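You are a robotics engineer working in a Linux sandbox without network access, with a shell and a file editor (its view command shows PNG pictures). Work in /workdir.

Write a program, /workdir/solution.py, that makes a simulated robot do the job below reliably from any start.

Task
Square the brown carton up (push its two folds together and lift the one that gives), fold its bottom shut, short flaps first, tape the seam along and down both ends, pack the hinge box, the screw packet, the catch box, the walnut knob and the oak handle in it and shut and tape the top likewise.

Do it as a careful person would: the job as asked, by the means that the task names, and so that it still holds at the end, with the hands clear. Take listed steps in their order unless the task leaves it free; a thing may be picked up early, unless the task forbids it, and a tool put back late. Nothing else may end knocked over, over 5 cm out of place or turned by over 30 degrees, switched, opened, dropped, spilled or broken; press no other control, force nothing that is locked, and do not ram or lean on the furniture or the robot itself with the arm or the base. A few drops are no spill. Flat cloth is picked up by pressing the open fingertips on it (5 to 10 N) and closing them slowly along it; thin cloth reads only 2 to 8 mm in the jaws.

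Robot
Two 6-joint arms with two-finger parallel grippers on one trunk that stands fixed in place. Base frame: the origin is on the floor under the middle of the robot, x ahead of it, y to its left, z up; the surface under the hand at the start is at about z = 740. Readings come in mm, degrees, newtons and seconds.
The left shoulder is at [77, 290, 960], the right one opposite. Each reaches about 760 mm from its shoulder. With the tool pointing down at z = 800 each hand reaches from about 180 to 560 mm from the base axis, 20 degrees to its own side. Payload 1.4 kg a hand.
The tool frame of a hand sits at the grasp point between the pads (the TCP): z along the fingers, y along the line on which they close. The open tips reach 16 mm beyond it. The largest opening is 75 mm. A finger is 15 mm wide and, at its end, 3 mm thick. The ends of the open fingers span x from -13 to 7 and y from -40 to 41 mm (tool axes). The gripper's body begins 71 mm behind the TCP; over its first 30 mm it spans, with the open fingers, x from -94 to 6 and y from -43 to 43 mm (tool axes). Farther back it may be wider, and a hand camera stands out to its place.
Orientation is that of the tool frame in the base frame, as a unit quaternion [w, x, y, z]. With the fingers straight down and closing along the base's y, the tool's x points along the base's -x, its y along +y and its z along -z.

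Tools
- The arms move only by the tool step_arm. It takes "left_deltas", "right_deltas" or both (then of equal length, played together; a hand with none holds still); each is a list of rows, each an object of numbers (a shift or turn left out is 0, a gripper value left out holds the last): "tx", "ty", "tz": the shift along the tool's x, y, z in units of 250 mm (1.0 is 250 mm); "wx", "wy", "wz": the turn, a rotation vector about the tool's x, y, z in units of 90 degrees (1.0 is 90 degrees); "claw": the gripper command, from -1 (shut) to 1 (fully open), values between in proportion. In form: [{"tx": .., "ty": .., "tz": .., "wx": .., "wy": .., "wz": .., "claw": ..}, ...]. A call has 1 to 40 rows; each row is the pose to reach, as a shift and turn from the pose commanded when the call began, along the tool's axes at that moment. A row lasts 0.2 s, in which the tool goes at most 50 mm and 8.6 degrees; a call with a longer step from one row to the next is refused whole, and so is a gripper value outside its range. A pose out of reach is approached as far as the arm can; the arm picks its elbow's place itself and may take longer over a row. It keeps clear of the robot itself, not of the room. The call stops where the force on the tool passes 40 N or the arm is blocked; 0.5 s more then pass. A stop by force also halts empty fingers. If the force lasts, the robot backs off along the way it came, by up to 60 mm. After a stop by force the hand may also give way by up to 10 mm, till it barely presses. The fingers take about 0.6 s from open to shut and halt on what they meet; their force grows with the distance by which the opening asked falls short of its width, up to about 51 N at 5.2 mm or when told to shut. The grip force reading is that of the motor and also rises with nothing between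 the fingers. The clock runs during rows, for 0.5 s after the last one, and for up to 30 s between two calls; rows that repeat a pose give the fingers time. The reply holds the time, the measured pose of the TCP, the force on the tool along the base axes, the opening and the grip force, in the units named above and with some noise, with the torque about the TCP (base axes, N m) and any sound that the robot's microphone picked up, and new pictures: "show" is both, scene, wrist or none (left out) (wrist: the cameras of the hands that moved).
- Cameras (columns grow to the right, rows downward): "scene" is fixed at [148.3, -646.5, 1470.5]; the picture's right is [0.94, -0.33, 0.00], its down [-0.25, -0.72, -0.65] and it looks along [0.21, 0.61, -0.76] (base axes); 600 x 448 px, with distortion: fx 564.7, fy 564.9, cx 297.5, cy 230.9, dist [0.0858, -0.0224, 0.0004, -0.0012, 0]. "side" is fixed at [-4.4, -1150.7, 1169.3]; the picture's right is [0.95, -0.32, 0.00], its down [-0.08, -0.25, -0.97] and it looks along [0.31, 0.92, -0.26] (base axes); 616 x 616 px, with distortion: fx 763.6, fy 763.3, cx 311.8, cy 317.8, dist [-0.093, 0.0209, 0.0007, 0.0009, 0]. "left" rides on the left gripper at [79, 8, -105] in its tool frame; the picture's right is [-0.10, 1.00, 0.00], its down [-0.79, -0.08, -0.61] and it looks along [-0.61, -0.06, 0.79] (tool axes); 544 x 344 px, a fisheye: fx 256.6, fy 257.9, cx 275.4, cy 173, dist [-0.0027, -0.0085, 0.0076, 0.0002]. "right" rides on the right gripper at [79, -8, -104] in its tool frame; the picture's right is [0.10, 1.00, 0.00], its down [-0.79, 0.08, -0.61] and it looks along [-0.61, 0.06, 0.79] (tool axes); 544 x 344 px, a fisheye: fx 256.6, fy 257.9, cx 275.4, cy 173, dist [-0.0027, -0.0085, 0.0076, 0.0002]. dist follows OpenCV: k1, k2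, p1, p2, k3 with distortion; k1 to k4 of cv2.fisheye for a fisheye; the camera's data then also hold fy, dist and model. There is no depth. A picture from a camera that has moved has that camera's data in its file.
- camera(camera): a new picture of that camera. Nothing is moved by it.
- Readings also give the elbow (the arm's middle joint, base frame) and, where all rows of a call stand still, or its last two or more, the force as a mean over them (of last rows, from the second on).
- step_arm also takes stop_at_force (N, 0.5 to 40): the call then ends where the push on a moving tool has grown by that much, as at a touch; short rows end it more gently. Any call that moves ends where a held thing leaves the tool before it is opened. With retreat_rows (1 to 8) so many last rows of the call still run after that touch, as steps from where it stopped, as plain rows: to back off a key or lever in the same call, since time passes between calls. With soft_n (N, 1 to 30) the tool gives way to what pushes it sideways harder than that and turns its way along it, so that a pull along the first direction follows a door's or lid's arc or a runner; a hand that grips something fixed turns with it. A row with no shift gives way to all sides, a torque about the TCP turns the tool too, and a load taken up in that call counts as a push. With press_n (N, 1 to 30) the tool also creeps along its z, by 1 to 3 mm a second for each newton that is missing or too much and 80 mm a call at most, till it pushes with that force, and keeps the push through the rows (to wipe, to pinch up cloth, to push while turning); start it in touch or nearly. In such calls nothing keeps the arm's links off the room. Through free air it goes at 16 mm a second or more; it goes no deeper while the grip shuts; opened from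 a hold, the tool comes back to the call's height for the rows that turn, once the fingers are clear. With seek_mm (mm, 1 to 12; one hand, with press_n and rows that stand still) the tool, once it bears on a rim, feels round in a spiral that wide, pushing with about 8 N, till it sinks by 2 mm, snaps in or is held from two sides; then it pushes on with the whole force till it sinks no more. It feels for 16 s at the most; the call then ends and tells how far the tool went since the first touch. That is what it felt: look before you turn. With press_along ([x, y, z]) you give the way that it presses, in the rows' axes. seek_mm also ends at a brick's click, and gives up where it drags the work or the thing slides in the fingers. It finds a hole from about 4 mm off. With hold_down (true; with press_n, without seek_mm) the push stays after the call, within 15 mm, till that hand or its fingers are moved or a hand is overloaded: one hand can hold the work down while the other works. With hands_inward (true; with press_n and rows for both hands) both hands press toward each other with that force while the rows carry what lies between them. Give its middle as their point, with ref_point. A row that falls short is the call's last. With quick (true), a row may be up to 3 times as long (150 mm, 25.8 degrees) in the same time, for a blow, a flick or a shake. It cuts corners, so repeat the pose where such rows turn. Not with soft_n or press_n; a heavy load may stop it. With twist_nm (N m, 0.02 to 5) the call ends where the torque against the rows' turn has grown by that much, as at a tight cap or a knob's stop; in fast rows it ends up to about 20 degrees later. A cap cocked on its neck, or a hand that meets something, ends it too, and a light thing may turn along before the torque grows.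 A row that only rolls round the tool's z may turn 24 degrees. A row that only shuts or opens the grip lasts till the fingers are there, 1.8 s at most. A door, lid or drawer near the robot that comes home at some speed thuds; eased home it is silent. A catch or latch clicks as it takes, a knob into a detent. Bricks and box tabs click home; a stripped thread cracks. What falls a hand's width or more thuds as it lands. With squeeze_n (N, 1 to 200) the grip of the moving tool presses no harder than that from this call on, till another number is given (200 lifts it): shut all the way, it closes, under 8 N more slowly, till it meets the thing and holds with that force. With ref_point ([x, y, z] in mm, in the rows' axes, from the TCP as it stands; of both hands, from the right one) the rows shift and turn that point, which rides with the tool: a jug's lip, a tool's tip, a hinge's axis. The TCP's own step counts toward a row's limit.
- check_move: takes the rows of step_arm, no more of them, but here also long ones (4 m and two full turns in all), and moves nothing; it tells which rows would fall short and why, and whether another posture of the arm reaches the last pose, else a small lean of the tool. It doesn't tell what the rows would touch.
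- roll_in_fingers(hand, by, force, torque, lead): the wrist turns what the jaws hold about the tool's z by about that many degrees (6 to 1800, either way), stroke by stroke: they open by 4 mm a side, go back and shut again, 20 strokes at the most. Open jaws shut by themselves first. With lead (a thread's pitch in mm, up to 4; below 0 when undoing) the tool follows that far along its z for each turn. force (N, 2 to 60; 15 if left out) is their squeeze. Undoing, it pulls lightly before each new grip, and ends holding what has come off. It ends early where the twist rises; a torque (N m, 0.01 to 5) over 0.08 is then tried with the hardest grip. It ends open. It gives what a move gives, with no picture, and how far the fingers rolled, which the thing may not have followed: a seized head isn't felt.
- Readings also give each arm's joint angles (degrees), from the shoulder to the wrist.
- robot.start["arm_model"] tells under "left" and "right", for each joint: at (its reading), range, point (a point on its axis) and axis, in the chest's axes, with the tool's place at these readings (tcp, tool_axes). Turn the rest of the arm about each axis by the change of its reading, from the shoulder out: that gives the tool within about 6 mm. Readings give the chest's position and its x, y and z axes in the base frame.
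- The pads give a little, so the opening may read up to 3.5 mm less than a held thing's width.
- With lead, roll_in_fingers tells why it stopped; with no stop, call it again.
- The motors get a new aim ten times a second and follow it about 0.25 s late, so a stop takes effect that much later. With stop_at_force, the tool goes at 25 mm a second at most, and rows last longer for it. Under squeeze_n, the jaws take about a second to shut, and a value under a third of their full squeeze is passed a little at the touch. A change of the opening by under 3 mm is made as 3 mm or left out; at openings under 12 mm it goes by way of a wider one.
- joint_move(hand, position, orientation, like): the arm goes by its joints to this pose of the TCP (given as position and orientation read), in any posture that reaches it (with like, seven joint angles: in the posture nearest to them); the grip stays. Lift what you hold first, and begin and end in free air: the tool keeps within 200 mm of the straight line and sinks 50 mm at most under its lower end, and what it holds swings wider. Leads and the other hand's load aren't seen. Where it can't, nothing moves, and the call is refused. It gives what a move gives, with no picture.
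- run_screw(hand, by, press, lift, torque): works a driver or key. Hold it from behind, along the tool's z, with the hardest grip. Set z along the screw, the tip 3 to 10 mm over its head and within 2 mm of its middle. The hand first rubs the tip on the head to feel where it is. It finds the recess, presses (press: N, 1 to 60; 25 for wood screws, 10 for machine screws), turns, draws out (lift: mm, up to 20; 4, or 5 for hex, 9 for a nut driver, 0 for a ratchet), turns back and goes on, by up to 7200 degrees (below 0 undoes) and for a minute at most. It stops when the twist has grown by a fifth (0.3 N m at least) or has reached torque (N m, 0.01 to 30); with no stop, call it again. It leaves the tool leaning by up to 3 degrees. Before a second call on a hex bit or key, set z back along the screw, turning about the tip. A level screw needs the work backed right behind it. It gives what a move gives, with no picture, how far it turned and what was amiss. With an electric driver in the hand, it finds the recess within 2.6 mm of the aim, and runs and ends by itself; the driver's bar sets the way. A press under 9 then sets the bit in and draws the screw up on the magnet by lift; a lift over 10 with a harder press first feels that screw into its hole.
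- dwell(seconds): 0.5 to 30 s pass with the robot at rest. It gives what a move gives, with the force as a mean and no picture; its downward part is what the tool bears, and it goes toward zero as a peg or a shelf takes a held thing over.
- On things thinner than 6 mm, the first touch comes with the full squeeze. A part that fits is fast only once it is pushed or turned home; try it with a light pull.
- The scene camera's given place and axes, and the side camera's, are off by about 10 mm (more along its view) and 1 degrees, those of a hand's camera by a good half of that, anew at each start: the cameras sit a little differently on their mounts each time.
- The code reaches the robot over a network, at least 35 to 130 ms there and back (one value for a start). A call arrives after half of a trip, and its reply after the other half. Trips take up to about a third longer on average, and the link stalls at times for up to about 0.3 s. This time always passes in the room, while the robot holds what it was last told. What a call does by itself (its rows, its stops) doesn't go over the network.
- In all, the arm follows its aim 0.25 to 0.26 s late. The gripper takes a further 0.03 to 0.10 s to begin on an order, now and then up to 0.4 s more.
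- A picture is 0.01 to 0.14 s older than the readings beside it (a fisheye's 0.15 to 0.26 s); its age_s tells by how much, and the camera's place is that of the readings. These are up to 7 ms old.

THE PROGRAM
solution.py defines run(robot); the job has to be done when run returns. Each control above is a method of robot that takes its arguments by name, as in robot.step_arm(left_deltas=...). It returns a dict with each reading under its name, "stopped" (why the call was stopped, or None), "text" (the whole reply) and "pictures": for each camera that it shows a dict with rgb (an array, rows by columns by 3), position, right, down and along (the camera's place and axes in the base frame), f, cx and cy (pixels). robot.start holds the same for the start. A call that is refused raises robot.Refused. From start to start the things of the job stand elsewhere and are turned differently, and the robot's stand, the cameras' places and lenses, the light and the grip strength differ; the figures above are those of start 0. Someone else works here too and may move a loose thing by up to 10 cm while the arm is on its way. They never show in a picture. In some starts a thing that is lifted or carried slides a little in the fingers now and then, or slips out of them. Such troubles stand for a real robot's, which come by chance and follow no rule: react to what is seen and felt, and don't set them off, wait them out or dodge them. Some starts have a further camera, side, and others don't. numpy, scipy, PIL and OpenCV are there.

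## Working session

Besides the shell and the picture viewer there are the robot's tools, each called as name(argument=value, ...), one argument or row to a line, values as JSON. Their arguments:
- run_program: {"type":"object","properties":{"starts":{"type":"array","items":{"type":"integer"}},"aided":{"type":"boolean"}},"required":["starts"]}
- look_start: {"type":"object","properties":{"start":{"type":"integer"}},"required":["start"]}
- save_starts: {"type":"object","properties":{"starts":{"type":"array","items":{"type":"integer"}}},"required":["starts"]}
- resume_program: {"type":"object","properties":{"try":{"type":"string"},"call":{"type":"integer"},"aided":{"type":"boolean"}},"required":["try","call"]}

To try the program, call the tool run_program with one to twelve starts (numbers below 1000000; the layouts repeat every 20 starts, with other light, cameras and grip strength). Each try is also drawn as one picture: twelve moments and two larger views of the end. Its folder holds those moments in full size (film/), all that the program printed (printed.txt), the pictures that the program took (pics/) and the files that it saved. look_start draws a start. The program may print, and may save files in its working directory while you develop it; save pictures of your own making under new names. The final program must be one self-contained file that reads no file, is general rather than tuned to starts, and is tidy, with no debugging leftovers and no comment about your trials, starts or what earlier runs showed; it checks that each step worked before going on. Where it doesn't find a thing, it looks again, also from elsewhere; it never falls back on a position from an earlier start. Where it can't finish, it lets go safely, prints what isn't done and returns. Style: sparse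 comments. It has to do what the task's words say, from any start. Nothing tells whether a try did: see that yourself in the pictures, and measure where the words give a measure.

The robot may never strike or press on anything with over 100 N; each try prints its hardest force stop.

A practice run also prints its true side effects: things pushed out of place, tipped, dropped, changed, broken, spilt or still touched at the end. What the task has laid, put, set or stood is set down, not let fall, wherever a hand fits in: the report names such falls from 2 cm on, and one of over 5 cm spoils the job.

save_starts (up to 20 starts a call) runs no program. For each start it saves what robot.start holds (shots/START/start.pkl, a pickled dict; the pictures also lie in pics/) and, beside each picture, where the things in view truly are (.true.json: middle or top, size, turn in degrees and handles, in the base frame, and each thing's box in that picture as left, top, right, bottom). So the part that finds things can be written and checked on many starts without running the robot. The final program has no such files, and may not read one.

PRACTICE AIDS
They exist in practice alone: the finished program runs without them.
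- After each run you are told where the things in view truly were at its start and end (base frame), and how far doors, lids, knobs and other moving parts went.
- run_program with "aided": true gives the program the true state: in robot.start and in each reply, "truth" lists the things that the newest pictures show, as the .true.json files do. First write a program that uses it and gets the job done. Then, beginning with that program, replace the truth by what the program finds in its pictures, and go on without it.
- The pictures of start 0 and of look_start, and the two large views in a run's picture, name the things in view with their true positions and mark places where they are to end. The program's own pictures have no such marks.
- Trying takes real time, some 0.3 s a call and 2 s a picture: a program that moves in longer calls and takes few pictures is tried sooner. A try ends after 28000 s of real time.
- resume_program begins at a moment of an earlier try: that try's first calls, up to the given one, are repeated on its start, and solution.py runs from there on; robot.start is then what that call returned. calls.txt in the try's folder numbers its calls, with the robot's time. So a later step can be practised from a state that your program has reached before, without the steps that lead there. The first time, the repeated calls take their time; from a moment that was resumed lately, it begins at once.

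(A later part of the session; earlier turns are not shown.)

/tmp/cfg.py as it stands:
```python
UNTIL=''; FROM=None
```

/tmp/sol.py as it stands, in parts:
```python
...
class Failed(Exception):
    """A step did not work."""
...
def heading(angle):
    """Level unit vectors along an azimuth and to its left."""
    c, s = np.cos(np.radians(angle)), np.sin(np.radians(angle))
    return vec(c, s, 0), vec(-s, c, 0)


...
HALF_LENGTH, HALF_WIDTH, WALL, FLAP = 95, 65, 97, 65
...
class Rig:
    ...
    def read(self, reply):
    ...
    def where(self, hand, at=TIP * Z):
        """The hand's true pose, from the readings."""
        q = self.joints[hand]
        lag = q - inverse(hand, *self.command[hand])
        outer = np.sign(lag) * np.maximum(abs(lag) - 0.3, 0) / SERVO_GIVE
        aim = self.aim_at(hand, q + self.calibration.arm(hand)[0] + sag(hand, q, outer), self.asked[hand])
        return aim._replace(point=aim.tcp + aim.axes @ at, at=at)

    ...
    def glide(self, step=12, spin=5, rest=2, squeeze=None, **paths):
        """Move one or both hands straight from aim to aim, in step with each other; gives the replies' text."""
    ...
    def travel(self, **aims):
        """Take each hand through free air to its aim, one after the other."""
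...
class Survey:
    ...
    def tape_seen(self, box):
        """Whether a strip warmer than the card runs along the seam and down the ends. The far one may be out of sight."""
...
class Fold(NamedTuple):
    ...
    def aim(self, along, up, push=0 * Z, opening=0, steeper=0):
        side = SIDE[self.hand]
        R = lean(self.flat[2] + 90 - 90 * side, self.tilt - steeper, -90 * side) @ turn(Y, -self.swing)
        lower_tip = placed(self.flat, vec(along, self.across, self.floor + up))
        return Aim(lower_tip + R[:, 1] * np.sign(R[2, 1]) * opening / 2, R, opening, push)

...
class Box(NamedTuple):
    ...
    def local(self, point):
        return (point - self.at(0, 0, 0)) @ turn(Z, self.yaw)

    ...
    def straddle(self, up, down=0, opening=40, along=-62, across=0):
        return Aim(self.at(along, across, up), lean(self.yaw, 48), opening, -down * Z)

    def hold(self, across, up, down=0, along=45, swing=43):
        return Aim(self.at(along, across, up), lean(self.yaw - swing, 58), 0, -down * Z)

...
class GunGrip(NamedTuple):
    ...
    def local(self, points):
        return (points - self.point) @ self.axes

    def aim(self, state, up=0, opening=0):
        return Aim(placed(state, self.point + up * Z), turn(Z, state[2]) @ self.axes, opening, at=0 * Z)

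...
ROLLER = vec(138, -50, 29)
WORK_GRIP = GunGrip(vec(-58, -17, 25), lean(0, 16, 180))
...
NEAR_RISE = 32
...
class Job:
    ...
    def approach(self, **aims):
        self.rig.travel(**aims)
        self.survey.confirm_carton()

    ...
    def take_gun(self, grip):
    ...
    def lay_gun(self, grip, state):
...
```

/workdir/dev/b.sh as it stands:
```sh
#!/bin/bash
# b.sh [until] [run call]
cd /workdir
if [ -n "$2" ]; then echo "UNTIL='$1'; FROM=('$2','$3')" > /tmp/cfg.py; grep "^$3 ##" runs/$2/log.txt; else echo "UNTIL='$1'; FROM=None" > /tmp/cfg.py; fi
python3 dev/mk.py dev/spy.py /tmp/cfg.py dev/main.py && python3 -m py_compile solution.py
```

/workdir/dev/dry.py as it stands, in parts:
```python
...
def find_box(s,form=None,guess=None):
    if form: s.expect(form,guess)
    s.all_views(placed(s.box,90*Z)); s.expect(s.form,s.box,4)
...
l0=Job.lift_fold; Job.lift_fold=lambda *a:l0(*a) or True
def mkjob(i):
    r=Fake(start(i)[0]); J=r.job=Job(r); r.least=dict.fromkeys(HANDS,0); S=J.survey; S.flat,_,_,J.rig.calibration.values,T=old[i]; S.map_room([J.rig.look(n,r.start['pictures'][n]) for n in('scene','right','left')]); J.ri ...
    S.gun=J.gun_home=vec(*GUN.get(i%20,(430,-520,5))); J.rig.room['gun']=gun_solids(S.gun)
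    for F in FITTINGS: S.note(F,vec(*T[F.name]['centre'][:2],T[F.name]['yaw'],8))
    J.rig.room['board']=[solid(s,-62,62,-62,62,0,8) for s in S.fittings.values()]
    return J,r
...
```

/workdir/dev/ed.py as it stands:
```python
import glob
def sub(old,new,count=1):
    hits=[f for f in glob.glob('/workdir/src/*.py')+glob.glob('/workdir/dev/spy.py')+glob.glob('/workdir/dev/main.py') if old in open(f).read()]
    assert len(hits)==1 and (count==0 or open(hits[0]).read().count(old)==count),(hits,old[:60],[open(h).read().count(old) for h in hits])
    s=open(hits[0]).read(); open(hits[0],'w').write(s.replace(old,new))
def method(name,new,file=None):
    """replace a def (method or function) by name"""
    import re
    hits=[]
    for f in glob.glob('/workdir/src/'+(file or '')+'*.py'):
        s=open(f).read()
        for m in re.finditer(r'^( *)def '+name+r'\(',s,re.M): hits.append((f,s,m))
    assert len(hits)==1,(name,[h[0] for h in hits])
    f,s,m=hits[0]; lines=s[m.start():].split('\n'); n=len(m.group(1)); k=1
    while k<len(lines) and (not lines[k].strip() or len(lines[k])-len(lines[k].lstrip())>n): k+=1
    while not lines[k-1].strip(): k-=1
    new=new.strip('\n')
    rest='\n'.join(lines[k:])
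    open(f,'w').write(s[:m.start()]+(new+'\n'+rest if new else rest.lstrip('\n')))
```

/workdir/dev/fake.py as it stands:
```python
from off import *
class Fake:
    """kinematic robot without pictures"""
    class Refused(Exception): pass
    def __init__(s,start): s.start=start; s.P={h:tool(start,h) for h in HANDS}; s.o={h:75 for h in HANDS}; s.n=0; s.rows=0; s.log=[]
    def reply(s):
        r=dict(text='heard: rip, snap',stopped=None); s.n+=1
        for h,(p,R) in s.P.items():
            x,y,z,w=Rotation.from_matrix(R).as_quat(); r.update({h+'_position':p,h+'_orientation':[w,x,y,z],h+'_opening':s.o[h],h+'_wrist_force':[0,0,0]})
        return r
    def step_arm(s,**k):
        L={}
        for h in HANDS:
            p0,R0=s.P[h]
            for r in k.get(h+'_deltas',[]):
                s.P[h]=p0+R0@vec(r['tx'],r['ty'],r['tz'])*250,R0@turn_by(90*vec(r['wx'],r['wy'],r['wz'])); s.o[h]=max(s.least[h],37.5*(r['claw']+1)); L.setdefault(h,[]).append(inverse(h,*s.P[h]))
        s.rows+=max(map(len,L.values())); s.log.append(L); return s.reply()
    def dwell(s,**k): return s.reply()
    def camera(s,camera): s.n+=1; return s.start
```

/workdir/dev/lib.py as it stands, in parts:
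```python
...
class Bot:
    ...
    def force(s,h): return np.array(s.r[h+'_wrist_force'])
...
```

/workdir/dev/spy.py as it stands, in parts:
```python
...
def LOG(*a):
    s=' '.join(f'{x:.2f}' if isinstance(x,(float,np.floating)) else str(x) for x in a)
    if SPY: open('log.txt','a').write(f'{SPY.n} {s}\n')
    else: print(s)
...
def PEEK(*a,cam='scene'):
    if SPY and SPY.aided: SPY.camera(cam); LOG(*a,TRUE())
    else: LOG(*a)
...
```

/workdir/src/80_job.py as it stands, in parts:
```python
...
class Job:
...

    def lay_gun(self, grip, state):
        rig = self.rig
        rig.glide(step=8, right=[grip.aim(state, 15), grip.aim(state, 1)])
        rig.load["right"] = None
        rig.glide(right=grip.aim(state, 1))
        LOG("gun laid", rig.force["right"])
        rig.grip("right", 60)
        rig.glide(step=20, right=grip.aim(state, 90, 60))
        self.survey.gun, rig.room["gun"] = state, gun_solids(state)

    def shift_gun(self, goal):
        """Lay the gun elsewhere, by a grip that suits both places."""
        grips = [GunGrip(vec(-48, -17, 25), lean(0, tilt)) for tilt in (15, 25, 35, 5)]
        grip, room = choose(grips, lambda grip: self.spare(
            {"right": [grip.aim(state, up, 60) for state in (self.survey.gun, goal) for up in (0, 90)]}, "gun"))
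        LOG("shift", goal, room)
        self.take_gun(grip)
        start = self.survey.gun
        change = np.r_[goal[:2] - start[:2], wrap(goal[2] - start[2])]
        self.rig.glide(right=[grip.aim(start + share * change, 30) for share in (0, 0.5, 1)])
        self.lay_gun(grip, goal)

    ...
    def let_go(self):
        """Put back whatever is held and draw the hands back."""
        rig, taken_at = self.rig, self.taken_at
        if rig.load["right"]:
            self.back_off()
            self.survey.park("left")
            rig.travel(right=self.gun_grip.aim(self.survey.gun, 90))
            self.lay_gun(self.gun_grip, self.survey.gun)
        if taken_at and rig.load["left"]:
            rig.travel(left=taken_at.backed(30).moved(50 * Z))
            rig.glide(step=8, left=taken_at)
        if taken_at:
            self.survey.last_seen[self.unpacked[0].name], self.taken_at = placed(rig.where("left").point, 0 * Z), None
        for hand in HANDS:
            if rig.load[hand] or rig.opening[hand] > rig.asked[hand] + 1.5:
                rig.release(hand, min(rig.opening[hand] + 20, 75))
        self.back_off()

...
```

```bash
cd /workdir && dev/py - <<'E'
from ed import *
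method('tape','''
    def hold_flaps_down(self):
        rig, box = self.rig, self.box
        span = np.clip(2 * FLAP * (1 - heading(min(self.survey.box[4::2]))[0][1]) + 24, 50, 75)
        self.approach(left=box.straddle(80, 0, span))
        rig.glide(step=8, left=[box.straddle(50, 0, span), box.straddle(28, 4, 50), box.straddle(15, 10, 44),
                                box.straddle(5, 18)])
        return abs(box.local(rig.where("left").point)[2] - 4) < 14

    def roll(self, *steps, step=8):
        return self.rig.glide(step=step, spin=4, right=[self.box.roll(WORK_GRIP, *values) for values in steps])

    def lay_tape(self):
        """Roll up the far end, along the seam and down the near end, then tilt the gun till its blade cuts."""
        rig, box, roll = self.rig, self.box, self.roll

        def peek(label):
            PEEK(label, box.local(rig.where("left").point), rig.force["left"],
                 box.local(rig.where("right", WORK_GRIP.local(ROLLER)).point), rig.force["right"])

        rig.travel(right=box.roll(WORK_GRIP, 150, -20, 90, across=-30))
        for push in (-6, -8, -10):
            roll((130, -46, 90), step=15)
            roll((110, -46, 90, push))
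            peek("press")
            if "rip" in roll((110, -5, 88, push)):
                break
        else:
            raise Failed("the tape's end did not stick")
        roll((106, 10, 84, -4), (99, 19, 80, -2, 2), (87, 18, 76, -2, 8), (50, 17, 72, -3, 12))
        rig.glide(step=25, left=[box.straddle(3, along=-68), box.straddle(30, along=-75, across=20),
                                 box.hold(110, 40, along=-40, swing=25), box.hold(90, 40)])
        roll((0, 15, 60, -3, 10), (-40, 15, 50, -3, 10), (-75, 15, 42, -3, 10), step=10)
        rig.glide(step=10, left=[box.hold(20, 25), box.hold(20, 4, 16)])
        peek("end")
        roll((-95, 12, 38, -2, 6), step=6)
        for push in range(-1, -9, -1):
            roll((-106, 3, 35, push, 4), step=6)
            LOG("edge", push, box.local(rig.where("right", WORK_GRIP.local(ROLLER)).point))
            if box.local(rig.where("right", WORK_GRIP.local(ROLLER)).point)[2] < -2:
                break
        roll((-108, -8, 34, 0, 4), (-108, -12, NEAR_RISE, 4, 3), (-108, -14, NEAR_RISE, 7, 2),
             (-108, -46, NEAR_RISE, 7, 2), step=6)
        peek("down")
        heard = roll((-108, -46, 48, 6, 2), (-108, -46, 62, 6, 2))
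        for rise in (67, 72, 77):
            if "snap" not in heard:
                heard = roll((-108, -48, rise, 6, 3))
        roll((-140, -44, 55))
        rig.glide(step=25, left=[box.hold(30, 30), box.hold(150, 80, along=-10, swing=25)])
        roll((-130, 50, 60), (60, 50, 70, 0, 0, -80), step=25)

    def tape(self):
        rig, survey = self.rig, self.survey
        self.take_gun(WORK_GRIP)
        rig.glide(step=15, right=WORK_GRIP.aim(survey.gun, 90))
        if not self.hold_flaps_down():
            raise Failed("the flaps do not lie flat under the fingers")
        self.lay_tape()
        survey.box[4:] = 90
        rig.travel(right=WORK_GRIP.aim(survey.gun, 90))
        self.lay_gun(survey.gun)
        survey.find_box()
        if min(survey.box[4:]) > 66 and survey.tape_seen(self.box):
            self.taped.add(survey.form)
''')
sub('''    def lay_gun(self, grip, state):
        rig = self.rig
''','''    def lay_gun(self, state):
        rig, grip = self.rig, self.gun_grip
''')
sub("self.lay_gun(grip, goal)","self.lay_gun(goal)")
sub("self.lay_gun(self.gun_grip, self.survey.gun)","self.lay_gun(self.survey.gun)")
s=open('dev/dry.py').read()
s=s.replace("def mkjob","h0=Job.hold_flaps_down; Job.hold_flaps_down=lambda *a:h0(*a) or True\ndef mkjob")
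open('dev/dry.py','w').write(s)
E
(dev/py dev/dry.py 0 1 2 3 4 5 6 8 9 10 > /tmp/d1 2>&1 & dev/py dev/dry.py 11 12 13 14 15 16 17 18 19 7 > /tmp/d2 2>&1; wait); cat /tmp/d1 /tmp/d2 | sed 's/workp (390, -180, -48) 24 | //; s/shift \[[^]]*\]/s/g; s/pinch ([^)]*)/p/g' | cut -c1-300; dev/b.sh
```

```text
0 7 s 243 3157 | room -16 | flat [420 -90 -88] 11 | stanc [(30, 0, 0, 14), (15, 0, 0, 15)] | p 39 | s 3 | workp (410, -80, -48) 17 | p 25 | s 3
1 6 s 222 2916 | room 12 | p 40 | workp (430, -60, -44) 20 | p 42
2 6 s 244 3298 | room -27 | flat [ 400 -110 -88] 14 | stanc [(30, 0, 0, 14), (30, 0, 0, 13)] | p 30 | s 23 | workp (430, -80, -44) 20 | p 42 | s 23
3 7 s 245 3143 | room -13 | flat [ 360 -110 -104] 11 | stanc [(30, 0, 0, 14), (15, 0, 0, 15)] | p 17 | s 23 | workp (430, -60, -44) 20 | p 42 | s 23
4 7 s 242 3289 | room -24 | flat [ 420 -110 -88] 11 | stanc [(30, 0, 0, 14), (-15, 0, 80, 4)] | p 43 | s 16 | workp (430, -80, -44) 20 | p 42 | s 16
5 6 s 244 3150 | room -23 | flat [400 -90 -96] 14 | stanc [(30, 0, 0, 14), (15, 0, 0, 15)] | p 26 | s 23 | workp (430, -60, -44) 20 | p 42 | s 23
6 7 s 236 3225 | room -2 | flat [ 360 -170 -104] 14 | stanc [(30, 0, 0, 14), (-15, 0, 0, 15)] | p 17 | s 23 | workp (410, -100, -48) 17 | p 42
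8 6 s 227 2986 | room -18 | flat [ 440 -110 -104] 14 | stanc [(30, 0, 0, 14), (15, 0, 0, 14)] | p 41 | workp (430, -60, -44) 20 | p 42
9 6 s 242 3146 | room -17 | flat [380 -70 -80] 14 | stanc [(30, -15, 0, 14), (30, 0, 0, 14)] | p 20 | s 23 | workp (390, -100, -48) 17 | p 25 | s 23
10 6 s 245 3080 | room 5 | flat [ 360 -150 -104] 14 | stanc [(42, 0, 0, 14), (30, 0, 0, 14)] | p 17 | s 23 | workp (430, -60, -44) 20 | p 42 | s 23
11 6 s 243 3113 | room -16 | flat [ 360 -110 -104] 14 | stanc [(30, 0, 0, 14), (30, 0, 0, 14)] | p 17 | s 23 | workp (390, -100, -48) 17 | p 25 | s 23
12 6 s 238 3074 | room 14 | p 28 | s 23 | workp (430, -60, -44) 20 | p 42 | s 23
13 7 s 244 3126 | room -66 | flat [ 360 -150 -104] 14 | stanc [(30, 15, 0, 14), (-15, 0, 0, 14)] | p 17 | s 23 | workp (430, -60, -44) 20 | p 42 | s 23
14 7 s 243 3258 | room -109 | flat [ 360 -150 -104] 14 | stanc [(30, 0, 0, 14), (-15, 0, 0, 14)] | p 17 | s 23 | workp (430, -80, -44) 20 | p 42 | s 23
15 6 s 243 3105 | room -18 | flat [ 380 -110 -104] 14 | stanc [(30, 0, 0, 14), (30, 0, 0, 14)] | p 24 | s 23 | workp (430, -60, -44) 20 | p 42 | s 23
16 6 s 243 3125 | room -6 | flat [ 360 -70 -104] 14 | stanc [(30, 0, 0, 14), (30, 0, 0, 14)] | p 18 | s 23 | workp (430, -60, -44) 20 | p 42 | s 23
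17 7 s 245 3153 | room -13 | flat [ 380 -110 -104] 14 | stanc [(30, 0, 0, 14), (30, 15, 0, 14)] | p 24 | s 23 | workp (430, -60, -44) 20 | p 42 | s 23
18 7 s 245 3115 | room -32 | flat [440 -90 -88] 14 | stanc [(30, 0, 0, 14), (15, 0, 0, 15)] | p 44 | s 23 | workp (430, -60, -44) 20 | p 42 | s 23
19 6 s 243 3228 | room -13 | flat [ 360 -150 -104] 14 | stanc [(30, 0, 0, 14), (15, 0, 0, 15)] | p 17 | s 23 | workp (390, -120, -44) 15 | p 42 | s 23
7 7 s 261 3497 | room -69 | flat [ 380 -190 -104] -0 | stanc [(30, 45, 0, 13), (-15, 0, 40, -26)] | workp (390, -160, -48) 24 | p 25 | s -34 | s -6 | s 16 | workp (390, -120, -44) 17 | p 42 | s -34
1934 lines
```

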